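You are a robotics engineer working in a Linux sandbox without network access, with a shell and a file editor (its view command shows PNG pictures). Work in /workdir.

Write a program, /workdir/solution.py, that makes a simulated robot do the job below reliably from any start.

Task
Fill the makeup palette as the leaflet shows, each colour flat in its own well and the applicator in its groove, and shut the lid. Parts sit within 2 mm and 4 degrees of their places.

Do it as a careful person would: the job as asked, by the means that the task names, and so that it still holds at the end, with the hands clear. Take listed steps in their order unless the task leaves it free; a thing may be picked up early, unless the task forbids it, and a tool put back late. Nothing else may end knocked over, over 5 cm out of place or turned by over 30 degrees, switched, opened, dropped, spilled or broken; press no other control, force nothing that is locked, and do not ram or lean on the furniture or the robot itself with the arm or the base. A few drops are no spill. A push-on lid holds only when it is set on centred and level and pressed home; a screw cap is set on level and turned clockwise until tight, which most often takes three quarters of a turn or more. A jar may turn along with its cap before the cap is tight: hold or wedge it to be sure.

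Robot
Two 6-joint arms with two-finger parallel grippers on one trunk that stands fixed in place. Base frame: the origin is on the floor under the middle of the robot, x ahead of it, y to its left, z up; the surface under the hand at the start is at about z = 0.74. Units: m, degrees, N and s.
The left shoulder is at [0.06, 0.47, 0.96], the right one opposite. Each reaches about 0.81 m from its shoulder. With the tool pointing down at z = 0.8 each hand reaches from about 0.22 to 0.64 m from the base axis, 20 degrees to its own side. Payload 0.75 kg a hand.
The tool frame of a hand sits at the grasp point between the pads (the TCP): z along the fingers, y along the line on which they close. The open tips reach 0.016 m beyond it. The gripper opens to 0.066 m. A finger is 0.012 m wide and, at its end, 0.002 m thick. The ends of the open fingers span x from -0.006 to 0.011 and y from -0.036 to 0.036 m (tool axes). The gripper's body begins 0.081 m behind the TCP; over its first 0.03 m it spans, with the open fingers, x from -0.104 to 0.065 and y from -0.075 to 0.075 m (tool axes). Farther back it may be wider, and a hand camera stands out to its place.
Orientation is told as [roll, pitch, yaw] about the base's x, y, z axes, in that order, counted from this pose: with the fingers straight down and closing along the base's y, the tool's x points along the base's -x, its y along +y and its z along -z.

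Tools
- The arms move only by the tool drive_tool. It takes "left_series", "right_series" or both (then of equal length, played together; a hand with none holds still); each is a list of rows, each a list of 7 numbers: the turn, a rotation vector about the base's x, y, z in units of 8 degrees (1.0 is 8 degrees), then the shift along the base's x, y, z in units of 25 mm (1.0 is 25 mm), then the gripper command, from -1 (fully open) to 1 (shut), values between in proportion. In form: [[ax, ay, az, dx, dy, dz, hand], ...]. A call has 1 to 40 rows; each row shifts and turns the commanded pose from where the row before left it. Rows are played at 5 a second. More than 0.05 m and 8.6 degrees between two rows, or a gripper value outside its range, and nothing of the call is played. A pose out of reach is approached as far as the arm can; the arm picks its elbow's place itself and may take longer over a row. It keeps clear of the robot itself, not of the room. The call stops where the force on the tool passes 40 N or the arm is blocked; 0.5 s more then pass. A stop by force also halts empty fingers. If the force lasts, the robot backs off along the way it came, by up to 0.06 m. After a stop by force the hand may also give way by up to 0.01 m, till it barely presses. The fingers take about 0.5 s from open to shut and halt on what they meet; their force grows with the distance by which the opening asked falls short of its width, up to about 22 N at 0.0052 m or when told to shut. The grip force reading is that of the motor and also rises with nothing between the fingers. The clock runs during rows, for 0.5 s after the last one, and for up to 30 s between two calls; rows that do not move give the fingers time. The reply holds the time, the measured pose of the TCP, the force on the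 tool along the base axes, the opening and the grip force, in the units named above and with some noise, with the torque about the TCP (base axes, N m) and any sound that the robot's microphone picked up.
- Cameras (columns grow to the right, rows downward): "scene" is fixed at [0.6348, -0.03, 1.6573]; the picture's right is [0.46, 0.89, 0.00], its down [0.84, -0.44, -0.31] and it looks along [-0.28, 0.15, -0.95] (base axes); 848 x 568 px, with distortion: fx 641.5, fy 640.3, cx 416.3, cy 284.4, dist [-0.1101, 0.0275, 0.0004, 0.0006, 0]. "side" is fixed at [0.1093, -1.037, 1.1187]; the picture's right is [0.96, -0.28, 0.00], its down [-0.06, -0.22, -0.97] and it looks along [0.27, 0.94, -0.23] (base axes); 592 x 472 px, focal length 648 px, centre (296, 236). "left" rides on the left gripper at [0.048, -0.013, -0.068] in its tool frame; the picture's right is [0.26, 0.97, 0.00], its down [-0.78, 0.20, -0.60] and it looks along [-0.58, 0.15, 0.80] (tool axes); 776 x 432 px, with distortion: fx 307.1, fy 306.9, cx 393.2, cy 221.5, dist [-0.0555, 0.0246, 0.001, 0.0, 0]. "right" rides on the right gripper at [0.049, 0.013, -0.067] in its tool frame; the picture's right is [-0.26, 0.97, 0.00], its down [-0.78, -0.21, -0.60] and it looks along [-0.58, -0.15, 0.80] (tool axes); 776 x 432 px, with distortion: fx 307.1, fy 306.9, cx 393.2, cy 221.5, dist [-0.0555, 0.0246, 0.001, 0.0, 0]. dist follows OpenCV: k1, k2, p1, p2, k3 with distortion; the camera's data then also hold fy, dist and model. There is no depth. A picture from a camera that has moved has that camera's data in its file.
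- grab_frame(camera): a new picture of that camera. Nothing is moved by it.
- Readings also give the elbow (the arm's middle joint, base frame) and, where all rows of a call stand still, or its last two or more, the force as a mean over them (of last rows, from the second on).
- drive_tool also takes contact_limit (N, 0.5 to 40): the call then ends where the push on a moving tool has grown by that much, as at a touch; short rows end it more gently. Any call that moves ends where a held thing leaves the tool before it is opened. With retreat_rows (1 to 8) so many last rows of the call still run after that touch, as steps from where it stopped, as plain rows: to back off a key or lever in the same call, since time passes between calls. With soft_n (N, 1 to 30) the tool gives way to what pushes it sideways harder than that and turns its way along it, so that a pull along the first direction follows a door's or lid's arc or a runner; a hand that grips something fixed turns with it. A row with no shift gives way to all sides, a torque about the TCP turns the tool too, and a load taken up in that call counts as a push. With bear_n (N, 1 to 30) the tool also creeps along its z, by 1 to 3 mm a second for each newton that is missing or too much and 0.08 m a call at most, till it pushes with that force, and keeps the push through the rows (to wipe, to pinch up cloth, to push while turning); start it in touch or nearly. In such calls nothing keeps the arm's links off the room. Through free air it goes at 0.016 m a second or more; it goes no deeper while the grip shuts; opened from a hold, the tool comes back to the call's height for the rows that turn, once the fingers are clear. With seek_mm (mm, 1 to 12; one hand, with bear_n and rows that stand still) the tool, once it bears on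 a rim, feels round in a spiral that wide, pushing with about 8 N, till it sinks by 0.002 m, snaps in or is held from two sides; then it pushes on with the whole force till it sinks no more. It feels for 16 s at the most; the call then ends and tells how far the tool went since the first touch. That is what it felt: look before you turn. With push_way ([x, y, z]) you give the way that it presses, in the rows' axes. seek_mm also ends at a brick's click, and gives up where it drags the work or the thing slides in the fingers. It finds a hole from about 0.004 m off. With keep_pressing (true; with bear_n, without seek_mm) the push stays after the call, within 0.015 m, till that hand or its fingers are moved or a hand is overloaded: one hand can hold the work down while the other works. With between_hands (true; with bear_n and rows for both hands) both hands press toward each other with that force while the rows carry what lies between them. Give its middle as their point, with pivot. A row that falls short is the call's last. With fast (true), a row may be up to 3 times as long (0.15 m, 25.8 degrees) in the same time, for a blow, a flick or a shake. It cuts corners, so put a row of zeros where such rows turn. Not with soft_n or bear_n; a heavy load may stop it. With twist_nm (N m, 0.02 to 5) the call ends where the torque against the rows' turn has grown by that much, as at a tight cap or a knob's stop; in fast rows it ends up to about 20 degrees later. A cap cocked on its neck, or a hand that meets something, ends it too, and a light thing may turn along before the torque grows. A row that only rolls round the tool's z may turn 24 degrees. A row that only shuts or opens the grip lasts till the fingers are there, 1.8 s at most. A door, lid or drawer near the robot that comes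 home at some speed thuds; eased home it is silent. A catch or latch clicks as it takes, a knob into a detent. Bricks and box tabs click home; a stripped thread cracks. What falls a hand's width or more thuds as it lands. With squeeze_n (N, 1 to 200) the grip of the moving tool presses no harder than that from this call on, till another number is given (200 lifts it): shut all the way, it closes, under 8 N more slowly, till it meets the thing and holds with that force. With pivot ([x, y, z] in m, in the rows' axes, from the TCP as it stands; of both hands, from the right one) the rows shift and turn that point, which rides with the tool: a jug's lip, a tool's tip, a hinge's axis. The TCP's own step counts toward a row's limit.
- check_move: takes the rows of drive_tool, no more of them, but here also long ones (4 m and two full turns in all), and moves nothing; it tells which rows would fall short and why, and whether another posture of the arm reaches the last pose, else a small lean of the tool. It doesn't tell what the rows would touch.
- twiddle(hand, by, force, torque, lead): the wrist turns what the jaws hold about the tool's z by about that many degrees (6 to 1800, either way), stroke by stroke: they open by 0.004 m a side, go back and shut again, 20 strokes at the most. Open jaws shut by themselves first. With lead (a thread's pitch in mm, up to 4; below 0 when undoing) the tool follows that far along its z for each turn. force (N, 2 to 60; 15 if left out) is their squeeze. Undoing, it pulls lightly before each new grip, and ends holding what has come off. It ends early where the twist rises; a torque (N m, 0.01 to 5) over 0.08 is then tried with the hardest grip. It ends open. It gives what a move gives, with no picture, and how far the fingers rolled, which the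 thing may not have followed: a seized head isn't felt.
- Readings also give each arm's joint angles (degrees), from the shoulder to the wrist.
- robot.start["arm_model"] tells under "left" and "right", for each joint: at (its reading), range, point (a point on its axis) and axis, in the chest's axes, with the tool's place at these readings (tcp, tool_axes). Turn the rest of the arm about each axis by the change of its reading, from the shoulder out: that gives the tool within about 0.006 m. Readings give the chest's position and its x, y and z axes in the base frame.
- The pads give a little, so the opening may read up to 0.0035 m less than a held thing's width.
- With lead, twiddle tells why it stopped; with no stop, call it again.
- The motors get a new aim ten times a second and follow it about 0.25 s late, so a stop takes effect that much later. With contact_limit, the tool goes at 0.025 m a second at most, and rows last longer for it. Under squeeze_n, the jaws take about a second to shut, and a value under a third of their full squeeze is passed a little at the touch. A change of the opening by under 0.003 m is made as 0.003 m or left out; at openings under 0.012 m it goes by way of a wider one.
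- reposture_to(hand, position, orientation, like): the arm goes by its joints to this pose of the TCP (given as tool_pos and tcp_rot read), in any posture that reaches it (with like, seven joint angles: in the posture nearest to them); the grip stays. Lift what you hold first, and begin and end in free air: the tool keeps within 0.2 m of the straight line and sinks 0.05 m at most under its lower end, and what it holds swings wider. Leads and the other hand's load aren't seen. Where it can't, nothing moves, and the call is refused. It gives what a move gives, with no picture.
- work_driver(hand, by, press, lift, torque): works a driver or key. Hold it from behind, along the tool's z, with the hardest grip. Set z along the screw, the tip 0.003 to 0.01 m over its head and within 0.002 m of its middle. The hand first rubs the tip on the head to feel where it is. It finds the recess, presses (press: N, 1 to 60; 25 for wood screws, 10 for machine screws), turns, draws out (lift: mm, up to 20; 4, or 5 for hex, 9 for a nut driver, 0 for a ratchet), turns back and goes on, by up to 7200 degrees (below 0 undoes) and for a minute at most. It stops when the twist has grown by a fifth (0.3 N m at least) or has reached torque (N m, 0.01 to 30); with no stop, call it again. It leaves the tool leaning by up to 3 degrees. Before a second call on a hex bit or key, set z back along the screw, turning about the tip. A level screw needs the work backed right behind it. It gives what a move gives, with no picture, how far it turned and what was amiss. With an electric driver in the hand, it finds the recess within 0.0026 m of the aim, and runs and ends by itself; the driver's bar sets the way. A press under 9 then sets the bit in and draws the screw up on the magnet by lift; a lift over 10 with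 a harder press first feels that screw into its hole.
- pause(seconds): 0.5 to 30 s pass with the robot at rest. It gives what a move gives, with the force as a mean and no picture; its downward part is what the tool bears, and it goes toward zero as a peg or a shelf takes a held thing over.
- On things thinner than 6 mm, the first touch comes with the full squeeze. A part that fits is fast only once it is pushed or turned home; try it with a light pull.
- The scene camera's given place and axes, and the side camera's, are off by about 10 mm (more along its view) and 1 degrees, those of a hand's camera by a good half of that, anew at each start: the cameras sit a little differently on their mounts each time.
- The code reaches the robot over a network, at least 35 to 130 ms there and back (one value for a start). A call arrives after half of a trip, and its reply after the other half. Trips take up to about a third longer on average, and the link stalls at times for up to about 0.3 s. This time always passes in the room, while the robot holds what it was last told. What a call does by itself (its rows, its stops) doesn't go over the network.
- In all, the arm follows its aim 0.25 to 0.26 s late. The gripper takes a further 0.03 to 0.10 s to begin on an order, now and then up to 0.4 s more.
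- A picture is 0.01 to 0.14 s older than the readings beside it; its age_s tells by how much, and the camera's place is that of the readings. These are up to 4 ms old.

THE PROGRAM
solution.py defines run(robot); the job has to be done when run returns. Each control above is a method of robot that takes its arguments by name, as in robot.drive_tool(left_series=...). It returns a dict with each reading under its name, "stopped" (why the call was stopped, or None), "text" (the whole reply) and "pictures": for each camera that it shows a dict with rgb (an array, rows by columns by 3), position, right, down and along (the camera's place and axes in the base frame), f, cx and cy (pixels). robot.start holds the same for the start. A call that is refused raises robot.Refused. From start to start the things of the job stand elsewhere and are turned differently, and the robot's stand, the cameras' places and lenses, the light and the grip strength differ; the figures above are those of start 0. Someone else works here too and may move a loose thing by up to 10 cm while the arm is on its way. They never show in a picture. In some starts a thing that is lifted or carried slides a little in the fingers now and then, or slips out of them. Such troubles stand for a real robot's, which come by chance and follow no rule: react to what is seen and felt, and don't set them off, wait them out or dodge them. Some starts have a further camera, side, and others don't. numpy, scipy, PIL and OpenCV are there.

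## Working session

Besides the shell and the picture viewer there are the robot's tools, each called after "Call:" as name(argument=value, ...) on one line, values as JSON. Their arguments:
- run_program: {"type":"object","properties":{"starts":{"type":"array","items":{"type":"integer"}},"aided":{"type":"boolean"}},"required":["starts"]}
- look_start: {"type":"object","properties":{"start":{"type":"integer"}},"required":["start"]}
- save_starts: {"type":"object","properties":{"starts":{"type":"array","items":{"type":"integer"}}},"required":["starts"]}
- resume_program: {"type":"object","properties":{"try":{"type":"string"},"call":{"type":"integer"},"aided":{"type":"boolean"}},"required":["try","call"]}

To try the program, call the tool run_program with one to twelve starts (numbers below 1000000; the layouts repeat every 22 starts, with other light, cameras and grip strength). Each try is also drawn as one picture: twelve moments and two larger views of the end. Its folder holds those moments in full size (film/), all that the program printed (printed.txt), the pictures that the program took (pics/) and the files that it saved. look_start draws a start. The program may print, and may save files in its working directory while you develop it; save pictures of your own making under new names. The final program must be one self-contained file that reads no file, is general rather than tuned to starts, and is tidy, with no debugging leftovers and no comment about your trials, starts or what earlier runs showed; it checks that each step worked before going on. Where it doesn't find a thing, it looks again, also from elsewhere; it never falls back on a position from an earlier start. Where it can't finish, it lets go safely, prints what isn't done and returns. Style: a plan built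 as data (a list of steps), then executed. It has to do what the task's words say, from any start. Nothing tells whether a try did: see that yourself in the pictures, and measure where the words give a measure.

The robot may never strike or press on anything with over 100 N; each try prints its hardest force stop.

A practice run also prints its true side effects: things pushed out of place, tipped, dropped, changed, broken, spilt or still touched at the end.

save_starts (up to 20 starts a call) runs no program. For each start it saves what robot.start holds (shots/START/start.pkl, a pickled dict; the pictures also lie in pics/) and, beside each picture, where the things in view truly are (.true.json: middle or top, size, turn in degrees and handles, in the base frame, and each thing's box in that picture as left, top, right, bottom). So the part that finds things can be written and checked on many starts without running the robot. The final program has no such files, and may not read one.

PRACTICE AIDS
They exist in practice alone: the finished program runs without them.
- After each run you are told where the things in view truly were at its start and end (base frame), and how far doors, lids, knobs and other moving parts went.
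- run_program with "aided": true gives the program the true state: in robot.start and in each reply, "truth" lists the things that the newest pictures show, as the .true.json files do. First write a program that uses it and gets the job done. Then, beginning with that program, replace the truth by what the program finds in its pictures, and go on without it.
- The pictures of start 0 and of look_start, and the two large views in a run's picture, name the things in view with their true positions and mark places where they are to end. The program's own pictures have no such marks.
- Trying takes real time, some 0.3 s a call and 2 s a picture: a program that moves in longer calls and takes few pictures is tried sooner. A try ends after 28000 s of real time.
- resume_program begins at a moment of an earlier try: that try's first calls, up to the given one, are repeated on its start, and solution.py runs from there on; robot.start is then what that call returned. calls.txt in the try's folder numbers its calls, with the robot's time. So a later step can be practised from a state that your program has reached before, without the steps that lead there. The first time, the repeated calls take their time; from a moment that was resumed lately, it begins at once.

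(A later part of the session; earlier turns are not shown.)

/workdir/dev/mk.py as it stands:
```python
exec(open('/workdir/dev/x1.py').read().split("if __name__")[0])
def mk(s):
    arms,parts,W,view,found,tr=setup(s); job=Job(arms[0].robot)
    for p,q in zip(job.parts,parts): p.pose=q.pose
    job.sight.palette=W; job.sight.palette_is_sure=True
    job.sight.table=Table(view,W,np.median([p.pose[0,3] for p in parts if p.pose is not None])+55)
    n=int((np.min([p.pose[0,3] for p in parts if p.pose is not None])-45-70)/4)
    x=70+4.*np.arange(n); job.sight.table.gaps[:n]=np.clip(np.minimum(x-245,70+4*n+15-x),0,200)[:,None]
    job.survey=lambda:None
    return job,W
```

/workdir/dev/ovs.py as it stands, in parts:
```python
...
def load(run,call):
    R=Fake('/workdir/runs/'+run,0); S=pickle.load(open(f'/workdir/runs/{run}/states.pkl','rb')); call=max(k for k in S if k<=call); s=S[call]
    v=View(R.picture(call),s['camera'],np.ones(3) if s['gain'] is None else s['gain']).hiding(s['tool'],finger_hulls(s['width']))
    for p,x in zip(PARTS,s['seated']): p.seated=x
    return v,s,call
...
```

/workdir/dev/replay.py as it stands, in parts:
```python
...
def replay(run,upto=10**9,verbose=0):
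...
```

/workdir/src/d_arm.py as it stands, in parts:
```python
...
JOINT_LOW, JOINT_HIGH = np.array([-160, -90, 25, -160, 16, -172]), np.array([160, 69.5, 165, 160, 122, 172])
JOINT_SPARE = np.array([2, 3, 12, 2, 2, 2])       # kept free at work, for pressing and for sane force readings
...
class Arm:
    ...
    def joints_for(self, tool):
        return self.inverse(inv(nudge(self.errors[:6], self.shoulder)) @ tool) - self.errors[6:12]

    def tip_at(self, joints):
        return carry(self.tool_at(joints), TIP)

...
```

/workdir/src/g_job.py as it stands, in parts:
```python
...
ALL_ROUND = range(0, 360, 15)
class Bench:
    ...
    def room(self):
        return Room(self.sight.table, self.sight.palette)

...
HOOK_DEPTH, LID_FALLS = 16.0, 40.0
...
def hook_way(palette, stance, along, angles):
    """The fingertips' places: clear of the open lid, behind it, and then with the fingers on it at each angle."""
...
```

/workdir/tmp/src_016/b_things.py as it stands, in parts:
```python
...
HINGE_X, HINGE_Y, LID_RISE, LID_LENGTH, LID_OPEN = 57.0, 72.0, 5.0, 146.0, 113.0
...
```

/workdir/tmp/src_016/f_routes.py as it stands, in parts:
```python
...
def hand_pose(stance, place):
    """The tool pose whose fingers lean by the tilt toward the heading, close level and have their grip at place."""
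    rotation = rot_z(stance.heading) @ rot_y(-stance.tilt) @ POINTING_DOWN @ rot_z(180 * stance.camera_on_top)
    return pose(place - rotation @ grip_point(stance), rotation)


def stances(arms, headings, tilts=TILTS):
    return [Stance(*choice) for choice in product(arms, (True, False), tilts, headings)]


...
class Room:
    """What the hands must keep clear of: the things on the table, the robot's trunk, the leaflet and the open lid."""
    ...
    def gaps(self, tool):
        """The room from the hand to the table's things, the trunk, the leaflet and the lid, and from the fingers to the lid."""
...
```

```bash
cd /workdir; sed -n 251,540p src/g_job.py
```

```text
                    total += room.best_grasp(self.arms, part, spot, self.sight.palette @ part.seat).strain
                if total < least:
                    best, least = first, total
            if least == np.inf:
                self.bring_palette_near()
                raise Mishap(f"no hand can bring the {part.name} to its well")
        return best

    def approach(self, part):
        """Brings a hand over the part and returns the grasp that suits where it is seen from there."""
        for _ in range(3):
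            planned, grasp = part.pose, self.next_grasp(part)
            stance = grasp.take
            dbg('grasp', part.name, stance.arm.name, np.round(stance[1:]), np.round(grasp.give[1:]), round(grasp.strain, 1), grasp.target[:3, 3])
            part.tried.append(stance)
            self.travel(stance.arm, hand_pose(stance, planned[:3, 3] + 30 * UP))
            stance.arm.open_to(part.width_across(planned, stance.heading) + 16)
            self.sight.see_part(self.sight.shoot(stance.arm), part, first=True)
            turn = yaw_of(inv(planned) @ part.twin(part.pose, yaw_of(planned)))
            if apart(part.pose, planned) < 12 and abs(turn) < 10:
                return grasp._replace(take=stance._replace(heading=stance.heading + turn))
            part.tried.pop()
        raise Mishap(f"the {part.name} doesn't stay in one place")

    def take(self, part, stance):
        """Grips the part by its upper half, or as low as it gets on the palette, and lifts it."""
        arm, point, before = stance.arm, grip_point(stance), part.pose
        arm.go_straight(hand_pose(stance, before[:3, 3] + 8 * UP), 8)
        self.sight.see_part(self.sight.shoot(arm), part, first=False)
        if apart(part.pose, before) > 8:
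            raise Mishap(f"the {part.name} has moved")
        top, width = part.pose[:3, 3], part.width_across(part.pose, stance.heading)
        goal = top - GRIP_DEPTH * UP
        if off_palette(self.sight.palette, top) < 0:
            goal[2] = TABLE + PALETTE_HEIGHT + TIP_OVERHANG
        arm.open_to(width + 9)
        for last in (False, False, True):
            missing = arm.sink(point, goal, 1.4, top[2] - goal[2] - 1)
            if last or (abs(missing[2]) < 1.3 and norm(missing[:2]) < 2.2):
                break
            dbg('again', missing)
            arm.go_straight(hand_pose(stance, top + 6 * UP), 8)
        arm.relax()
        if arm.height_of(point) > goal[2] + 1.9:
            raise Mishap(f"the fingers don't get round the {part.name}")
        arm.open_to(0)
        dbg('grip', missing, 'now', goal - carry(arm.tool, point), 'width', round(arm.width, 1))
        quarter = 0 if part.half == ROUND else 90 * round(wrap(yaw_of(part.pose) - stance.heading) / 90)
        held = inv(arm.tool) @ pose(top, rot_z(stance.heading + quarter))
        held[1, 3] = 0
        self.load, part.pose, part.not_at = Load(part, stance, held, part.pose), None, []
        self.check_grip()
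        arm.rise_to(TRAVEL_LEVEL)
        self.check_grip()

    def check_grip(self):
        part, stance, held, _ = self.load
        if not -4.5 < stance.arm.width - 2 * part.half[int(abs(held[1, 1]) > 0.7)] < 1.5:
            raise Mishap(f"the {part.name} is not squarely between the fingers")

    def poised(self, stance, target, height):
        """The tool pose, as near to the stance as can be, that holds the load level at this height over the target."""
        frame = self.load.part.twin(target, yaw_of(hand_pose(stance, UP) @ self.load.held))
        return pose(height * UP) @ frame @ inv(self.load.held)

    def release(self, arm):
        self.load = None
        arm.open_to(arm.width + 7)
        arm.rise_to(TRAVEL_LEVEL)

    def set_down(self, stance, target):
        """Lays the load on the table or back on its rails."""
        arm, part, held = stance.arm, self.load.part, self.load.held
        self.travel(arm, self.poised(stance, target, TRAVEL_LEVEL + 3 - target[2, 3]))
        self.check_grip()
        arm.go_straight(self.poised(stance, target, 8), 7)
        arm.sink(held[:3, 3], target[:3, 3] + UP, 2.0, 2)
        arm.press(held[:3, 3], target[2, 3] - 1)
        arm.relax()
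        dbg('set down', carry(arm.tool, held[:3, 3]) - target[:3, 3])
        self.release(arm)
        part.pose = target

    def look_at_load(self):
        """Looks where the load sits in the fingers and where the palette lies."""
        self.check_grip()
        part, stance, held, _ = self.load
        shot = self.sight.shoot(stance.arm)
        self.load = self.load._replace(held=self.sight.see_held(shot, part, held))
        self.sight.see_palette(shot, [carry(self.load.held, part.hull(1))])

    def insert(self, part, stance):
        """Lowers the load into its well and lets go only once it has entered."""
        arm = stance.arm
        self.travel(arm, self.poised(stance, self.sight.palette @ part.seat, WELL_DEPTH + 22))
        self.look_at_load()
        for _ in range(4):
            arm.go_straight(self.poised(stance, self.sight.palette @ part.seat, WELL_DEPTH + 6), 6)
            self.look_at_load()
            base, brim = carry(self.load.held, -PART_HEIGHT * UP), (self.sight.palette @ part.well)[:3, 3]
            depth = arm.height_of(grip_point(stance)) - TIP_OVERHANG - arm.height_of(base)
            arm.sink(base, brim - 0.8 * UP, 0.8, 1.6)
            arm.press(base, brim[2] - min(depth, WELL_DEPTH))
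            dbg('pressed: free', round(depth, 1), 'at', carry(arm.tool, base) - brim)
            dbg('truth', part)
            if brim[2] - arm.height_of(base) < WELL_DEPTH - 0.7:
                arm.rock(base)
                self.sight.calibration.loosen("palette", (1, 1, 0, 0, 0, 0.6))
            arm.relax()
            dbg('at release:', carry(arm.tool, base) - brim)
            dbg('truth', part)
            if brim[2] - arm.height_of(base) > (CHAMFER + np.clip(depth, 1.5, 3.4)) / 2:
                return self.release(arm)
        raise Mishap(f"the {part.name} doesn't go into its well")

    def examine(self, part, stance=None):
        """Looks at the well from two places and tells whether the part lies flat in it."""
        seat = self.sight.palette @ part.seat
        over, sights = seat[:3, 3] + 30 * UP, carry(seat, part.outline(2)[0])
        if stance is None:
            stance = self.hover(stances(self.arms, ALL_ROUND, (18, 34)), [over], sights)
        stance.arm.open_to(50)
        views = [self.sight.palette_view(self.sight.shoot(stance.arm), part)]
        asides = np.array([(-45, 0, 10), (-30, 35, 10), (-30, -35, 10), (35, 0, 25), (0, 0, 55)])
        self.hover([stance], over + asides @ rot_z(stance.heading).T, sights)
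        views.append(self.sight.palette_view(self.sight.shoot(stance.arm), part))
        lie, flat = lie_of(part, views)
        dbg('truth', part)
        if flat:
            part.seated, part.pose = lie, None
        else:
            part.pose = None if lie is None else levelled(self.sight.palette @ lie, (self.sight.palette @ lie)[2, 3])
        return part.seated is not None

    def inspect(self):
        """Looks over the filled palette, and more closely at any part that doesn't show in its well."""
        view = self.survey()
        view.pose, doubtful = inv(self.sight.palette) @ view.pose, []
        for part in self.parts:
            if part.seated is not None:
                fit = fit_edges({view: partial(part_edges, part, sunk=True)}, part.seated, (2, 2, 0.1, 0.1, 0.1, 1), (3, 2))
                dbg('inspect', part.name, round(fit.support, 2), round(apart(fit.pose, part.seated), 1), shows(view, part, fit), level=2)
                if not shows(view, part, fit) or apart(fit.pose, part.seated) > 4:
                    doubtful.append(part)
        for part in self.parts:
            if part in doubtful:
                dbg('doubtful', part.name)
                part.seated, part.pose = None, self.sight.palette @ part.seat
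            self.fill(part)

    # ---- the lid

    def best_hook(self):
        """The easiest stance for hooking the open lid, and where along its edge; fingers that lie along it are best."""
        palette, room, best = self.sight.palette, Room(self.sight.table), (np.inf,)
        for stance, along in product(stances(self.arms, ALL_ROUND, range(10, 81, 10)), range(-70, 71, 35)):
            crossing = hand_pose(stance, UP)[:3, 2] @ lid_frame(palette, LID_OPEN)[:3, 2]
            cost = (crossing / 0.45) ** 2 + (along / 70) ** 2 + (stance.tilt / 70) ** 2
            if cost < best[0]:
                way = hook_way(palette, stance, along, (LID_OPEN, 80, LID_FALLS))
                cost += sum(room.tightness(stance, place) for place in way) / 3
            if cost < best[0] and self.room.gaps(hand_pose(stance, way[1]))[:-1].min() > 8:
                best = cost, stance, along
        if best[0] == np.inf:
            raise Mishap("no hand reaches behind the lid")
        dbg('hook', round(best[0], 1), best[1].arm.name, best[1][1:], best[2])
        return best[1:]

    def shut_lid(self):
        """Tips the lid with the shut fingertips till it sinks by itself; the catch clicks as it takes."""
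        self.locate_palette()
        stance, along = self.best_hook()
        arm, way = stance.arm, hook_way(self.sight.palette, stance, along, np.arange(LID_OPEN, LID_FALLS, -3))
        ready, behind, *arc = (hand_pose(stance, place) for place in way)
        arm.open_to(0)
        self.travel(arm, ready)
        arm.go_straight(behind, 10)
        arm.clicked = False
        arm.follow(list(map(arm.joints_for, arc)))
        arm.play(arm.rest(15))
        dbg('lid', arm.clicked, ROBOT.truth.get('palette lid', {}).get('now'))
        if not arm.clicked:
            self.press_lid()

    def press_lid(self):
        """Presses on a front corner of the lid, which tells by its height whether it is down."""
        self.survey()
        corners = carry(self.sight.palette, [(75, -56, 30), (-75, -56, 30)])
        stance = self.hover(stances(self.arms, ALL_ROUND), corners, corners)
        arm, point = stance.arm, grip_point(stance)
        arm.open_to(0)
        arm.clicked = False
        arm.sink(point, np.r_[carry(arm.tool, point)[:2], TABLE + PALETTE_HEIGHT + 2], 4, 0)
        arm.press(point, TABLE + PALETTE_HEIGHT)
        arm.relax()
        height = arm.height_of(point) - TABLE - PALETTE_HEIGHT
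        arm.rise_to(TRAVEL_LEVEL)
        dbg('lid height', height, arm.clicked)
        if not arm.clicked and not 6 < height < 11:
            raise Mishap("the lid is not shut")

    # ---- after a mishap, and at the end

    def let_go(self):
        """Puts back what is still held, or failing that lowers it where it is, and lifts the hands off the work."""
        if self.load is not None:
            part, stance, held, source = self.load
            try:
                self.check_grip()
                stance.arm.rise_to(TRAVEL_LEVEL)
                self.set_down(stance, source)
            except Mishap:
                if stance.arm.width > part.half[1]:
                    place = carry(stance.arm.tool, held[:3, 3])
                    stance.arm.sink(held[:3, 3], np.r_[place[:2], TABLE + PART_HEIGHT], 10, 0)
                self.release(stance.arm)
        for arm in self.arms:
            if arm not in self.parked:
                if arm.grip == 1:
                    arm.open_to(arm.width + 6)
                arm.rise_to(TRAVEL_LEVEL)

    def clear_hands(self):
        self.let_go()
        self.park(*self.arms)


def hook_way(palette, stance, along, angles):
    """The fingertips' places: clear of the open lid, behind it, and then with the fingers on it at each angle."""
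    fingers, way = hand_pose(stance, UP)[:3, 2], []
    for angle in angles:
        lid = lid_frame(palette, angle)
        x, y, z = fingers @ lid[:3, :3]
        overlap = min(HOOK_DEPTH / max(y, 0.01), (PALETTE_HALF[0] + along * np.sign(x)) / max(abs(x), 0.01))
        way.append(carry(lid, (along, HOOK_DEPTH - LID_LENGTH, 4 + (max(z, 0) + 0.3) * overlap)))
        if len(way) == 1:
            behind = way[0] + 10 * lid[:3, 2]
            way = [behind - (overlap + 25) * fingers, behind, way[0]]
    return way


# ---------------------------------------------------------------- the plan

Step = namedtuple("Step", "name action essential")     # without an essential step the later ones make no sense
TRIES = 8


def make_plan(job):
    return [
        Step("find the palette and the parts", job.survey, True),
        *(Step(f"calibrate the {arm.name} arm", partial(job.calibrate, arm), True) for arm in reversed(job.arms)),
        Step("set the scene camera right", partial(job.survey, register=True), True),
        Step("bring the palette within reach", job.bring_palette_near, False),
        *(Step(f"put the {part.name} in its place", partial(job.fill, part), False) for part in job.parts),
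        Step("check that every part lies in its place", job.inspect, True),
        Step("shut the lid", job.shut_lid, True),
    ]


def carry_out(job, step):
    """Tries a step till it works, setting things straight in between, and tells whether it did."""
    for attempt in range(TRIES):
        try:
            job.let_go()
            if attempt:
                job.locate_palette()
            step.action()
            return True
        except Exception as trouble:
            dbg('MISHAP', repr(trouble) if isinstance(trouble, Mishap) else _tb.format_exc())
            print(f"{step.name}: {trouble}")
    return False


def run(robot):
    job = Job(robot)
    plan, not_done = make_plan(job), []
    for number, step in enumerate(plan):
        if not carry_out(job, step):
            not_done.append(step.name)
            if step.essential:
                not_done += [later.name for later in plan[number + 1:]]
                break
    if not carry_out(job, Step("clear the hands", job.clear_hands, True)):
        not_done.append("clear the hands")
    print("Not done: " + "; ".join(not_done) if not_done else "The palette is filled and shut.")
```

```bash
cd /workdir; ls runs | tail -20; cat dev/replay.py; cat dev/ovs.py; cat dev/pic.py; cat dev/a8.py; cat dev/c1.py; cat dev/m2.py
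```

```text
016_start15
016_start16
016_start5
017_start16
018_start16
019_start16
020_start0
021_start16
022_start10
022_start11
022_start13
022_start14
022_start17
022_start18
022_start19
022_start20
022_start3
022_start6
022_start7
022_start9
"""replay(run, upto): re-runs a try's own solution.py against its logged replies; returns its globals (JOB) when call `upto` has been answered."""
import pickle,glob,os,re,numpy as np
from PIL import Image
class Stop(BaseException): pass
class Fake:
    class Refused(Exception): pass
    def __init__(s,run,upto):
        s.L=pickle.load(open(run+'/log.pkl','rb')); s.i=0; s.upto=upto; s.run=run
        s.files=[f for f in sorted(glob.glob(run+'/pics/*.png'),key=lambda f:int(os.path.basename(f).split('_')[0])) if not os.path.basename(f).startswith('000_')]
        s.grabs=[i for i,e in enumerate(s.L) if e[0]=='grab_frame']
        s.start=s.L[0][2]
        for c,p in s.start['pictures'].items(): p['rgb']=np.array(Image.open(f'{run}/pics/000_{c}.png').convert('RGB'))
    def picture(s,i):
        p=dict(list(s.L[i][2]['pictures'].values())[0]); p['rgb']=np.array(Image.open(s.files[s.grabs.index(i)]).convert('RGB')); return p
    def __getattr__(s,n):
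        def g(**k):
            if s.i>=s.upto or s.i+1>=len(s.L): raise Stop
            s.i+=1; m,_,d=s.L[s.i]; assert m==n,(s.i,m,n)
            d=dict(d); d.setdefault('text','')
            if n=='grab_frame': d['pictures']={k['camera']:s.picture(s.i)}
            return d
        return g
def replay(run,upto=10**9,verbose=0):
    src=open(run+'/solution.py').read(); src=src[:src.index('import pickle as _pickle')]
    G={'__name__':'sol'}; exec(compile(src,'sol','exec'),G)
    G['dbg']=lambda *a,level=1: print(f'[{R.i}]',*a) if level<=verbose else None
    import traceback,types; G['_tb']=traceback; G['ROBOT']=types.SimpleNamespace(truth={}); G['print']=lambda *a:None
    init=G['Job'].__init__
    def keep(self,r): init(self,r); G['JOB']=self
    G['Job'].__init__=keep
    R=Fake(run,upto); G['R']=R
    try: G['run'](R)
    except Stop: pass
    except Exception as e: print('raised',repr(e))
    return G
"""ovs.py run call... : palette model (state after the look) over the picture"""
exec(open('/workdir/dev/ds.py').read())
exec("def draw"+open('/workdir/dev/ov.py').read().split("def draw")[1])
def load(run,call):
    R=Fake('/workdir/runs/'+run,0); S=pickle.load(open(f'/workdir/runs/{run}/states.pkl','rb')); call=max(k for k in S if k<=call); s=S[call]
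    v=View(R.picture(call),s['camera'],np.ones(3) if s['gain'] is None else s['gain']).hiding(s['tool'],finger_hulls(s['width']))
    for p,x in zip(PARTS,s['seated']): p.seated=x
    return v,s,call
if __name__=='__main__':
    ims=[]
    for c in sys.argv[2:]:
        v,s,c=load(sys.argv[1],int(c)); m=partial(palette_edges,PARTS); f=fit_edges({v:m},s['palette'],(4,4,4,1.5,1.5,1.5),(8,5,3,3),tolerance=1.6)
        print(c,f.support,step_of(inv(s['palette'])@f.pose)); ims.append(draw(v,[(f.pose,m)],2 if len(sys.argv)<4 else 1))
    mont(ims,'tmp/m.png',2)
"""pic.py run:call ... -> montage of the pictures of these calls"""
import sys; sys.path.append('/workdir/dev'); from replay import *; from mont import mont; import cv2
ims=[]
for a in sys.argv[1:]:
    if a.isdigit(): call=int(a)
    else: run,call=a.split(':'); call=int(call); R=Fake('/workdir/runs/'+run,0)
    call=max(i for i in R.grabs if i<=call); im=R.picture(call)['rgb'][:,:,::-1].copy(); f=520/im.shape[1]
    im=cv2.resize(im,None,fx=f,fy=f,interpolation=cv2.INTER_AREA); cv2.putText(im,f'{run}:{call}',(5,15),0,.5,(0,255,255)); ims.append(im)
mont(ims,'tmp/m.png',3)
"""replays lie_of on recorded examinations"""
exec(open('/workdir/dev/ovs.py').read().split("if __name__")[0])
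import re
VERBOSE=1; np.set_printoptions(legacy='1.25')
for run in sys.argv[2:]:
    S=pickle.load(open(f'/workdir/runs/{run}/states.pkl','rb')); L=open(f'runs/{run}/debug.txt').read().split('\n')
    for n,l in enumerate(L):
        m=re.match(r'\[(\d+)\] lie (\w+)',l)
        if not m or not re.match(sys.argv[1],m[2]): continue
        p=[p for p in PARTS if p.name==m[2]][0]; views=[]
        for c in sorted(k for k in S if k<=int(m[1]))[-2:]:
            v,s,c=load(run,c); f=fit_edges({v.hiding(s['palette']@p.seat,[p.hull(3)]):partial(palette_edges,PARTS)},s['palette'],(4,4,4,1.5,1.5,1.5),(8,5,3,3),tolerance=1.6)
            v.pose=inv(f.pose)@v.pose; views.append(v)
        print(run,m[1],L[n+1].split(p.name)[1][:45] if p.name in L[n+1] else '',end=' '); lie,flat=lie_of(p,views)
        if not flat: print('      NOT FLAT' if lie is not None else '      NONE')
"""colours of seated parts and of the palette in the last examinations of each run"""
exec(open('/workdir/dev/ovs.py').read().split("if __name__")[0])
np.set_printoptions(legacy='1.25',precision=2,suppress=True)
for run in sys.argv[2:]:
    S=pickle.load(open(f'/workdir/runs/{run}/states.pkl','rb'))
    for arm in('left','right'):
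        ks=[k for k in sorted(S) if S[k]['arm']==arm and S[k]['seated'][8] is not None] or [k for k in sorted(S) if S[k]['arm']==arm][-2:]
        v,s,c=load(run,ks[len(ks)//2]); pal=v.colour_at(s['palette'],grid(np.arange(-86,30,36),(-46,-10,26,62),[0]))
        out=[]
        for p in PARTS:
            if p.name not in sys.argv[1].split(','): continue
            seen=v.colour_at(s['palette']@p.seat,grid(*(np.linspace(-0.6*h,0.6*h,7) for h in p.half),[0]))
            if seen is not None: out.append((p.name,seen.round(),[(n,round(float(d),1)) for d,n in sorted((colour_distance(seen,np.array(c),HALF_SHADE),n) for n,h,_,c in LEAFLET if h==p.half)[:2]]))
        print(run[4:],arm,c,'gain',s['gain'],'pal',None if pal is None else pal.round(),*out)
import pickle,sys,numpy as np
L=pickle.load(open(f'/workdir/runs/{sys.argv[1]}/log.pkl','rb'))
for i in range(int(sys.argv[2]),int(sys.argv[3])):
    n,k,d=L[i]; T={t['name']:t for t in d.get('truth') or []}
    h=[h for h in('left','right') if h+'_series' in k] or ['right']; h=h[0]
    print(i,n,len(k.get(h+'_series',[])),d.get('time_s'),h,d.get(h+'_tool_pos'),d.get(h+'_tcp_rot'),T.get('makeup palette',{}).get('centre'),T.get('makeup palette',{}).get('yaw'),T.get('palette lid',{}).get('now'),d.get('heard'))
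```

```bash
cd /workdir; grep -v '^  ' runs/022_start10/debug.txt | cut -c1-260 | tail -25; echo; grep -v '^  ' runs/022_start19/debug.txt | cut -c1-220 | tail -22
```

```text
[1023] grip [ 0.07 -1.15  0.01] now [-0.56 -2.02  0.62] width 24.5
[1042] pressed: free 3.2 at [-0.    0.27 -1.46]
[1042] TRUTH white eyeshadow pan [-0.85 -0.84  7.  ] tilt 1 yaw -245.0 palette [0.454, -0.037, 0.748] 175.0
[1044] at release: [-0.84 -1.04 -2.75]
[1044] TRUTH white eyeshadow pan [ 0.15 -0.76  5.  ] tilt 3 yaw -243.0 palette [0.454, -0.037, 0.748] 175.0
[1050] lie white 1.0 80 [0.23 0.33 0.25 0.19 0.14 0.  ] highest 0.3
[1050] TRUTH white eyeshadow pan [0.06 0.24 3.  ] tilt 0 yaw -243.0 palette [0.454, -0.037, 0.748] 175.0
[1050] doubtful brown
[1055] lie brown 1.0 76 [-0.46  0.4   0.04  0.12 -0.14  0.  ] highest 0.1
[1055] TRUTH brown eyeshadow pan [-0.51  0.05  3.  ] tilt 0 yaw -269.0 palette [0.454, -0.037, 0.748] 175.0
[1055] doubtful black
[1060] lie black 1.0 76 [-0.7   0.04 -0.11 -0.85  0.41 -0.  ] highest 0.1
[1060] TRUTH black eyeshadow pan [-1.3  -0.88  3.  ] tilt 0 yaw -277.0 palette [0.454, -0.037, 0.748] 175.0
[1060] doubtful highlighter
[1065] lie highlighter 1.0 132 [-0.32  0.34 -0.06  0.49  0.04 -0.26] highest 0.1
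[1065] TRUTH highlighter pan [-0.37 -0.82  3.  ] tilt 0 yaw -180.0 palette [0.454, -0.037, 0.748] 175.0
[1065] doubtful applicator
[1070] lie applicator 1.0 78 [-0.23 -0.18 -0.07 -0.    0.12  0.22] highest 0.0
[1070] TRUTH applicator [-0.83 -0.8   3.  ] tilt 0 yaw -180.0 palette [0.454, -0.037, 0.748] 175.0
[1070] hook 0.1 right (True, 20, 90) 0
[1076] TEXT ["right joints allow a turn about the tool's z of: [60.0, -280.0]", 'stops so far: 1, the hardest at 40 N', 'stopped in row 3 (right hand): the force on the tool passed its limit at 40 N (the readings are from after the stop); the commanded pose is
[1076] MISHAP Mishap('the right arm was stopped: stopped in row 3 (right hand): the force on the tool passed its limit at 40 N (the readings are from after the stop); the commanded pose is now the measured one')
[1077] hook 0.1 right (True, 20, 90) 0
[1082] TEXT ["right joints allow a turn about the tool's z of: [40.0, -300.0]", 'heard: click', 'stops so far: 1, the hardest at 40 N']
[1083] lid True -0.0

[953] TRUTH black eyeshadow pan [0.45 0.5  3.  ] tilt 0 yaw -15.0 palette [0.508, 0.042, 0.748] -85.0
[956] highlighter None
[975] MISHAP Mishap('the highlighter is nowhere to be seen')
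[977] doubtful brown
[983] lie brown 1.0 76 [-0.35  0.81  0.27  0.32  0.48  0.  ] highest 0.4
[983] TRUTH brown eyeshadow pan [ 0.23 -0.35  3.  ] tilt 0 yaw -61.0 palette [0.508, 0.042, 0.748] -85.0
[983] doubtful black
[988] lie black 1.0 76 [ 0.33  0.72  0.15  0.62 -0.28  0.  ] highest 0.3
[988] TRUTH black eyeshadow pan [0.45 0.5  3.  ] tilt 0 yaw -15.0 palette [0.508, 0.042, 0.748] -85.0
[996] lie highlighter 0.6 79 [-0.05 -0.32 -5.17 -8.24  3.27  1.35] highest -2.1
[996] TRUTH highlighter pan [ 111.37 -194.34   -6.  ] tilt 0 yaw 85.0 palette [0.508, 0.042, 0.748] -85.0
[996] doubtful applicator
[1004] lie applicator 1.0 67 [ 0.04  0.03  0.63 -0.    0.04  0.08] highest 0.7
[1004] TRUTH applicator [-0.16 -0.71  3.  ] tilt 0 yaw 180.0 palette [0.508, 0.042, 0.748] -85.0
[1004] MISHAP Mishap('no hand reaches behind the lid')
[1004] MISHAP Mishap('no hand reaches behind the lid')
[1004] MISHAP Mishap('no hand reaches behind the lid')
[1004] MISHAP Mishap('no hand reaches behind the lid')
[1004] MISHAP Mishap('no hand reaches behind the lid')
[1004] MISHAP Mishap('no hand reaches behind the lid')
[1004] MISHAP Mishap('no hand reaches behind the lid')
[1004] MISHAP Mishap('no hand reaches behind the lid')
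```

```bash
cd /workdir; python3 dev/m2.py 022_start10 1070 1086; python3 - <<'E'
import pickle
L=pickle.load(open('/workdir/runs/022_start10/log.pkl','rb'))
for i in range(1070,1084):
    n,k,d=L[i]; print(i,n,d.get('right_joint angles'),d.get('right_ft_force'))
import numpy as np
np.set_printoptions(suppress=True,precision=2)
print(np.array(L[1076][1]['right_series'])[:8])
E
```

```text
1070 grab_frame 0 None right None None [0.454, -0.037, 0.748] 175.0 115.0 None
1071 drive_tool 4 2262.5 right [0.4113, 0.0087, 0.8142] [2.2, 34.7, -162.8] [0.454, -0.037, 0.748] 175.0 115.0 None
1072 drive_tool 40 2272.1 right [0.2698, -0.1104, 0.859] [-14.7, 5.9, 112.0] [0.454, -0.037, 0.748] 175.0 115.0 None
1073 drive_tool 40 2280.6 right [0.4409, -0.3067, 0.9194] [-3.4, 16.7, -102.0] [0.454, -0.037, 0.748] 175.0 115.0 None
1074 drive_tool 15 2284.2 right [0.4428, -0.1989, 0.9176] [-0.4, 18.3, -88.9] [0.454, -0.037, 0.748] 175.0 115.0 None
1075 drive_tool 12 2287.2 right [0.4443, -0.1863, 0.8989] [0.6, 19.5, -88.5] [0.454, -0.037, 0.748] 175.0 113.2 None
1076 drive_tool 26 2288.2 right [0.446, -0.1793, 0.9006] [1.1, 19.7, -88.3] [0.454, -0.037, 0.748] 175.0 106.8 None
1077 drive_tool 4 2290.2 right [0.4455, -0.1795, 0.9002] [1.0, 19.8, -88.4] [0.454, -0.037, 0.748] 175.0 106.8 None
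1078 drive_tool 4 2292.9 right [0.4447, -0.1798, 0.9001] [0.8, 19.6, -88.3] [0.454, -0.037, 0.748] 175.0 106.8 None
1079 reposture_to 0 2293.7 right [0.4473, -0.1783, 0.8919] [1.3, 19.1, -88.2] [0.454, -0.037, 0.748] 175.0 106.8 None
1080 drive_tool 5 2295.3 right [0.4403, -0.1961, 0.9015] [-0.5, 17.2, -88.0] [0.454, -0.037, 0.748] 175.0 106.8 None
1081 drive_tool 9 2297.7 right [0.4415, -0.1843, 0.8684] [-0.7, 18.2, -89.0] [0.454, -0.037, 0.748] 175.0 106.8 None
1082 drive_tool 26 2303.5 right [0.455, -0.0299, 0.8638] [-0.1, 17.7, -88.8] [0.454, -0.037, 0.748] 175.0 -0.0 click
1083 drive_tool 15 2307.1 right [0.4551, -0.0294, 0.864] [-0.1, 17.7, -88.7] [0.454, -0.037, 0.748] 175.0 -0.0 None
1084 drive_tool 4 2308.9 right [0.4549, -0.0295, 0.8641] [-0.2, 17.7, -88.7] [0.454, -0.037, 0.748] 175.0 -0.0 None
1085 drive_tool 40 2317.7 right [0.247, -0.4428, 0.9945] [-0.5, 0.1, -0.2] [0.454, -0.037, 0.748] 175.0 None None
1070 grab_frame None None
1071 drive_tool [62.0, 44.8, 0.0, 75.7, -39.7, 42.1, -108.6] [5.8, 9.6, -3.9]
1072 drive_tool [66.6, 17.8, 0.0, 108.1, -19.2, 49.2, -34.2] [2.6, 8.8, -4.5]
1073 drive_tool [15.4, 12.6, 0.0, 102.9, 18.9, 61.0, 108.1] [-9.4, -2.2, -0.2]
1074 drive_tool [28.4, 20.4, 0.0, 91.8, 18.9, 60.9, 108.9] [-9.3, -6.0, -0.6]
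1075 drive_tool [29.5, 22.4, 0.0, 92.8, 20.4, 56.5, 108.0] [-9.3, -10.7, 28.5]
1076 drive_tool [30.1, 22.9, 0.0, 91.7, 20.2, 56.5, 108.7] [7.3, 4.1, 0.3]
1077 drive_tool [30.1, 22.9, 0.0, 91.8, 20.3, 56.4, 108.6] [0.4, 0.0, 1.3]
1078 drive_tool [30.1, 22.9, 0.0, 91.8, 20.3, 56.7, 108.6] [-2.1, -1.0, 0.2]
1079 reposture_to [30.4, 23.9, 0.0, 91.8, 19.7, 55.4, 108.8] [-1.0, -2.4, 2.2]
1080 drive_tool [29.2, 21.9, 0.0, 92.5, 18.2, 59.3, 108.6] [9.0, 5.7, -3.3]
1081 drive_tool [30.1, 25.6, 0.0, 93.7, 20.1, 54.0, 108.1] [1.9, 0.3, 3.6]
1082 drive_tool [43.7, 46.1, 0.0, 57.6, 14.5, 64.9, 127.6] [-13.0, -12.8, -0.7]
1083 drive_tool [43.7, 46.2, 0.0, 57.5, 14.5, 64.9, 127.6] [-9.9, -10.0, 0.5]
[[-0.05 -0.05 -0.    0.15  0.49 -0.17  1.  ]
 [-0.02  0.04  0.01 -0.03  0.26  0.13  1.  ]
 [-0.   -0.   -0.    0.02  0.25  0.11  1.  ]
 [-0.   -0.   -0.    0.02  0.25  0.1   1.  ]
 [-0.   -0.   -0.    0.02  0.26  0.08  1.  ]
 [-0.   -0.   -0.    0.02  0.26  0.07  1.  ]
 [ 0.   -0.   -0.    0.02  0.27  0.06  1.  ]
 [ 0.   -0.   -0.    0.02  0.27  0.04  1.  ]]
```

```bash
cd /workdir; python3 dev/pic.py 022_start19:956 022_start19:818 022_start19:960 022_start19:964 022_start19:968 022_start19:975
```

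```text
(no output)
```

View /workdir/tmp/m.png

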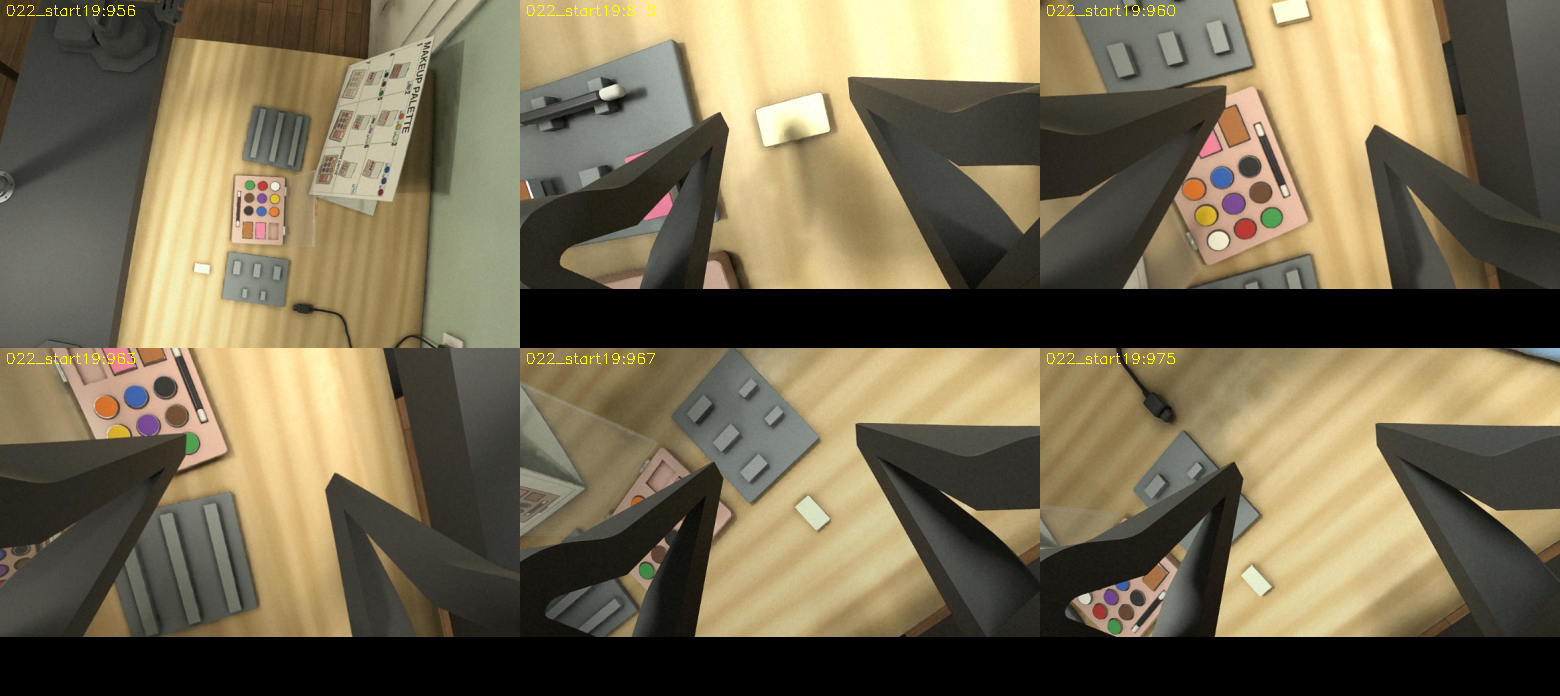

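```bash
cd /workdir; cat > tmp/t1.py <<'E'
import sys; sys.path.append('/workdir/dev'); from replay import *
import json
np.set_printoptions(suppress=True,precision=1,legacy='1.25')
out=[]
for s in sorted(int(d) for d in os.listdir('shots')):
    f=glob.glob(f'shots/{s}/**/*scene*.true.json',recursive=True)[0]
    T=json.load(open(f)); T=T if isinstance(T,list) else T.get('things',T)
    T={t['name']:t for t in T}
    out.append((s,T['palette lid'].get('now'),T['makeup palette']['centre'][:2],T['makeup palette']['yaw']))
for o in out: print(o)
print(T['palette lid']); print([k for k in T])
G=replay('runs/022_start10',1075); J=G['JOB']; R=G['R']; arm=J.arms[1]
for c in (1074,1075,1076,1080,1081):
    arm.reading=R.L[c][2]
    for ang in (113,115):
        print(c,ang,G['carry'](G['inv'](G['lid_frame'](J.sight.palette,ang)),arm.tip_at(arm.joints)),end=' ')
    print()
print(J.sight.palette[:3,3],G['yaw_of'](J.sight.palette))
E
python3 tmp/t1.py
```

```text
Traceback (most recent call last):
  File "/workdir/tmp/t1.py", line 9, in <module>
    out.append((s,T['palette lid'].get('now'),T['makeup palette']['centre'][:2],T['makeup palette']['yaw']))
                  ~^^^^^^^^^^^^^^^
KeyError: 'palette lid'
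```

```bash
cd /workdir; sed -i "s/T\['palette lid'\].get('now')/T.get('palette lid',{}).get('now')/; s/^print(T\['palette lid'\]).*//" tmp/t1.py; python3 tmp/t1.py; python3 - <<'E'
import pickle,glob
for r in sorted(glob.glob('/workdir/runs/022*')+glob.glob('/workdir/runs/016*')):
    L=pickle.load(open(r+'/log.pkl','rb')); a=[]
    for n,k,d in L:
        for t in d.get('truth') or []:
            if t['name']=='palette lid' and (not a or abs(a[-1]-t['now'])>0.3): a.append(t['now'])
    print(r[-11:],a)
E
```

```text
(0, 112.8, [0.458, -0.007], -91.0)
(1, None, [0.512, -0.095], -82.0)
(2, 112.8, [0.456, 0.009], -97.0)
(3, 112.8, [0.507, -0.055], -95.0)
(4, 113.5, [0.478, -0.127], -171.0)
(5, 112.8, [0.487, -0.051], -95.0)
(6, 112.8, [0.465, -0.099], -97.0)
(7, 112.8, [0.503, -0.092], -97.0)
(8, None, [0.505, 0.041], -97.0)
(9, 112.8, [0.492, -0.046], -87.0)
(10, 113.5, [0.453, -0.036], 175.0)
(11, 112.8, [0.511, -0.005], -96.0)
(12, None, [0.463, 0.033], -89.0)
(13, 112.8, [0.492, -0.038], -96.0)
(14, 112.8, [0.513, -0.009], -94.0)
(15, 113.5, [0.536, 0.007], 79.0)
(16, 112.8, [0.449, -0.112], -93.0)
(17, 112.8, [0.439, -0.1], -104.0)
(18, 112.8, [0.446, -0.162], -88.0)
(19, 112.8, [0.499, 0.045], -85.0)
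(20, 112.8, [0.488, -0.111], -91.0)
(21, 112.8, [0.443, -0.038], -94.0)
(22, 112.8, [0.458, -0.007], -91.0)
(23, 112.8, [0.512, -0.095], -82.0)
(26, 113.5, [0.478, -0.127], -171.0)
(32, 113.5, [0.453, -0.036], 175.0)
1074 113 [  -2.5 -172.3   12.6] 1074 115 [  -2.5 -172.8    6.6] 
1075 113 [  -3.3 -150.4    8.1] 1075 115 [  -3.3 -150.7    2.9] 
1076 113 [  -4.5 -149.2    0.8] 1076 115 [  -4.5 -149.3   -4.4] 
1080 113 [   0.4 -156.3   16.9] 1080 115 [   0.4 -157.    11.4] 
1081 113 [  -0.3 -121.4   18.9] 1081 115 [  -0.3 -122.1   14.7] 
[458.  -33.1 754. ] 174.98078456839116
/016_start0 [112.8, 113.2, 115.0, -0.0]
016_start15 [113.5, 112.9, 112.1, 113.4, 115.0, 114.4, 114.9, 114.6, 113.7, -0.0]
016_start16 [112.8, 113.2, 113.6, 113.9, 114.3, 115.0, -0.0]
/016_start5 [112.8, 113.2, 114.2, 114.6, 114.9, -0.0]
022_start10 [113.5, 113.9, 114.3, 114.7, 113.2, 106.8, -0.0]
022_start11 [112.8, 113.2, 114.7]
022_start13 [112.8, 115.0, -0.0]
022_start14 [112.8, 113.4, 114.7, 113.1, -0.0]
022_start17 [112.8, 113.5, 114.3, 115.0, 3.7, -0.0]
022_start18 [112.8, 113.8, 115.0, -0.0]
022_start19 [112.8, 113.2, 115.0]
022_start20 [112.8, 113.4, 113.8, 114.5, 115.0, 114.3, -0.0]
/022_start3 [112.8, 114.5, 115.0, -0.0]
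/022_start6 [112.8, 114.2, 114.6, 115.0, -0.0]
/022_start7 [112.8, 113.2, 114.2, 115.0, -0.0]
/022_start9 [112.8, 113.3, 113.8, 114.4, 115.0, 114.5, -0.0]
```

```bash
cd /workdir; cat > tmp/t2.py <<'E'
import sys; sys.path.append('/workdir/dev'); from replay import *
np.set_printoptions(suppress=True,precision=1,legacy='1.25',linewidth=200)
import dill
E
cat > tmp/t2.py <<'E'
import sys; sys.path.append('/workdir/dev'); from replay import *
np.set_printoptions(suppress=True,precision=1,legacy='1.25',linewidth=200)
G=replay('runs/022_start19',1004); J=G['JOB']; R=G['R']; globals().update({k:v for k,v in G.items() if k not in('print','__name__')})
t=J.sight.table
print(t.last_row); print(np.c_[t.marks,t.foot][::5].T)
print([ (x['name'],x.get('centre'),x.get('size'),x.get('yaw')) for x in R.start['truth'] if 'leaf' in x['name'] or 'instr' in x['name']], [x['name'] for x in R.start['truth']])
pickle.dump((t.marks,t.foot,J.sight.palette,[a.errors for a in J.arms]),open('tmp/s19.pkl','wb'))
palette=J.sight.palette; room=Room(t); res=[]
for stance, along in product(stances(J.arms, ALL_ROUND, range(10, 81, 10)), range(-70, 71, 35)):
    way = hook_way(palette, stance, along, (LID_OPEN, 80, LID_FALLS))
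    m=min(np.minimum(j-JOINT_LOW,JOINT_HIGH-j).__sub__(JOINT_SPARE).min() for j in [stance.arm.joints_for(hand_pose(stance,p)) for p in way])
    g=np.min([room.gaps(hand_pose(stance,p))[:3] for p in way],0); l=J.room.gaps(hand_pose(stance,way[1]))[3]
    res.append((min(m,g.min()-6,l-8),m,g,l,stance.arm.name,stance[1:],along))
for r in sorted(res,key=lambda r:-r[0])[:12]: print(r)
E
time python3 tmp/t2.py
```

```text
589.3776052477172
[[-400. -380. -360. -340. -320. -300. -280. -260. -240. -220. -200. -180. -160. -140. -120. -100.  -80.  -60.  -40.  -20.    0.   20.   40.   60.   80.  100.  120.  140.  160.  180.  200.  220.
   240.  260.  280.  300.  320.  340.  360.  380.  400.]
 [2000. 2000. 2000. 2000. 2000. 2000. 2000. 2000. 2000. 2000. 2000. 2000. 2000. 2000. 2000. 2000. 2000. 2000. 2000. 2000. 2000. 2000. 2000.  738.  650.  650.  650.  650.  650.  650.  654.  662.
   666.  670.  674.  678.  682.  686.  690.  694.  698.]]
[] ['makeup palette', 'white eyeshadow pan', 'yellow eyeshadow pan', 'orange eyeshadow pan', 'red eyeshadow pan', 'purple eyeshadow pan', 'blue eyeshadow pan', 'green eyeshadow pan', 'brown eyeshadow pan', 'black eyeshadow pan', 'highlighter pan', 'blusher pan', 'bronzer pan', 'applicator', 'eyeshadow board', 'palette lid']
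(1.0242802829494622, 6.347024065690988, array([ 56.7, 155.2,   7. ]), 20.690003364307707, 'left', (False, 80, 300), -70)
(1.0034184592424253, 11.264329410826292, array([ 10.3, 154.5,   7. ]), 20.541935016658602, 'left', (True, 80, 300), -70)
(-0.6604208026132454, -0.6604208026132454, array([  32.9,  167.3, 1336.3]), 11.279908661457567, 'right', (True, 70, 60), 70)
(-0.6699792356079257, -0.6699792356079257, array([  70.6,  168.6, 1336.3]), 11.487167270350199, 'right', (False, 70, 60), 70)
(-0.9497303325411508, -0.9497303325411508, array([  58.5,  168.8, 1339. ]), 13.262873489193447, 'right', (False, 80, 60), 70)
(-1.3571423335932877, 13.447858942178584, array([ 70.4, 156.5,   4.6]), 17.0657391290625, 'left', (False, 70, 300), -70)
(-1.3682321050504243, 14.044657240385632, array([ 32.6, 155.2,   4.6]), 17.355824882733295, 'left', (True, 70, 300), -70)
(-1.6046999232863755, -1.6046999232863755, array([  12.1,  168.1, 1338.9]), 12.34737745982236, 'right', (True, 80, 60), 70)
(-2.4396664932721706, 3.2217553239702816, array([114.5, 188. ,   3.6]), 15.273472647759947, 'left', (True, 40, 300), -70)
(-2.4586850871374963, 3.950844055806126, array([120.6, 192.5,   3.5]), 15.72413764222413, 'left', (False, 40, 300), -70)
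(-2.678862111965799, -2.678862111965799, array([130.9, 166.6,   5.5]), 14.736238796911602, 'left', (True, 30, 315), -70)
(-4.368698835529699, 10.882142333130606, array([ 86.9, 163.2,   1.6]), 13.766199543680855, 'left', (False, 60, 300), -70)
real	1m31.414s
user	1m30.885s
sys	0m0.703s
```

```bash
cd /workdir; cat dev/ds.py; cat dev/b1.py | head -30; ls runs | tr '\n' ' '; nproc
```

```text
exec(open('/workdir/dev/lib.py').read())
from replay import Fake
PARTS=[Part(*r) for r in LEAFLET]
def shots(runs,step=1):
    """yields run, call, view, state, {part name: true pose in the program's frame}"""
    for run in runs:
        R=Fake('/workdir/runs/'+run,0); S=pickle.load(open(f'/workdir/runs/{run}/states.pkl','rb')); T={}
        for i,e in enumerate(R.L):
            for t in e[2].get('truth',[]) or []: T[t['name']]=t
            if i in S and S[i]['gain'] is not None and i>32 and i%step==0:
                s=S[i]; v=View(R.picture(i),s['camera'],s['gain']).hiding(s['tool'],finger_hulls(s['width']))
                M=levelled(s['palette'],754)@inv(tpose(T['makeup palette']))
                yield run,i,v,s,{p.name:M@tpose(T[tname(p)]) for p in PARTS if tname(p) in T}
def shown(v,p,T): return sample(v.free,v.project(T,p.outline(1)[0])[None]).mean()
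RUNS=['014_start0','014_start1','014_start4','012_start0','012_start2']
exec(open('/workdir/dev/mk.py').read())
for s in map(int,sys.argv[1:] or range(22)):
    job,W=mk(s); room=job.room; o=[]
    for p in job.parts:
        f=W@p.seat; o.append(min(room.strain(st,f[:3,3]) for st in stances(job.arms,yaw_of(f)+HEADINGS[p.half])))
    g=[room.best_grasp(job.arms,p,p.pose,W@p.seat).strain if p.pose is not None else np.nan for p in job.parts]
    print(f'{s:2} ({W[0,3]:4.0f},{W[1,3]:4.0f}) {yaw_of(W):5.0f} seat',*[f'{min(x,99):4.1f}' for x in o],'| direct',*[f'{min(x,99):3.0f}' for x in g],flush=True)
003_start4 004_start0 005_start0 006_start0 007_start0 007_start12 007_start21 008_start0 009_start0 010_start0 011_start0 012_start0 012_start2 013_start0 013_start8 014_start0 014_start1 014_start15 014_start4 015_start0 015_start1 015_start15 015_start4 016_start0 016_start15 016_start16 016_start5 017_start16 018_start16 019_start16 020_start0 021_start16 022_start10 022_start11 022_start13 022_start14 022_start17 022_start18 022_start19 022_start20 022_start3 022_start6 022_start7 022_start9 2
```

```bash
cd /workdir; cat dev/mk.py; cat dev/lib.py
```

```text
exec(open('/workdir/dev/x1.py').read().split("if __name__")[0])
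def mk(s):
    arms,parts,W,view,found,tr=setup(s); job=Job(arms[0].robot)
    for p,q in zip(job.parts,parts): p.pose=q.pose
    job.sight.palette=W; job.sight.palette_is_sure=True
    job.sight.table=Table(view,W,np.median([p.pose[0,3] for p in parts if p.pose is not None])+55)
    n=int((np.min([p.pose[0,3] for p in parts if p.pose is not None])-45-70)/4)
    x=70+4.*np.arange(n); job.sight.table.gaps[:n]=np.clip(np.minimum(x-245,70+4*n+15-x),0,200)[:,None]
    job.survey=lambda:None
    return job,W
import sys,pickle,json,glob,time,os
sys.path.append('/workdir/dev'); from mont import mont
for f in sorted(glob.glob('/workdir/src/*.py')): exec(compile(open(f).read(),f,'exec'))
np.set_printoptions(suppress=True,precision=2,linewidth=180)
def toolpose(rep,h): return pose(np.array(rep[h+'_tool_pos'])*1000,Rotation.from_euler('xyz',rep[h+'_tcp_rot'],degrees=True).as_matrix()@np.diag([-1.,1,-1]))
def data(starts=(0,12,21)):
    for s in starts:
        L=pickle.load(open(f'/workdir/runs/007_start{s}/log.pkl','rb'))
        for i,e in enumerate(L):
            if e.get('pictures'):
                j=i
                while 'left_tool_pos' not in L[j]: j-=1
                c=list(e['pictures'])[0]
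                yield s,i,c,e['tag'],e['pictures'][c],L[j],{t['name']:t for t in e['truth']}
def tname(p): return p.name if p.half==STICK else p.name+(' eyeshadow pan' if p.half==ROUND else ' pan')
def tpose(t):
    if t['name']=='makeup palette': return pose(np.array(t['centre'][:2]+[.754])*1000,rot_z(t['yaw']))@pose((0,-2,0))
    return pose(np.array(t['centre'])*1000+[0,0,4],rot_z(t.get('yaw',0)))
def canvas(v,gamma=1): return (255*np.clip(v.rgb[:,:,::-1]/255,0,1)**gamma*(.6+.4*v.free[...,None])).astype(np.uint8).copy()
def dots(im,uv,c=(0,255,0),r=16):
    for a in uv:
        if abs(a).max()<3000: cv2.circle(im,tuple(np.round(a*16).astype(int)),r,c,-1,cv2.LINE_AA,4)
def dbg(*a,level=1):
    if level<=VERBOSE: print(*a)
VERBOSE=0
```

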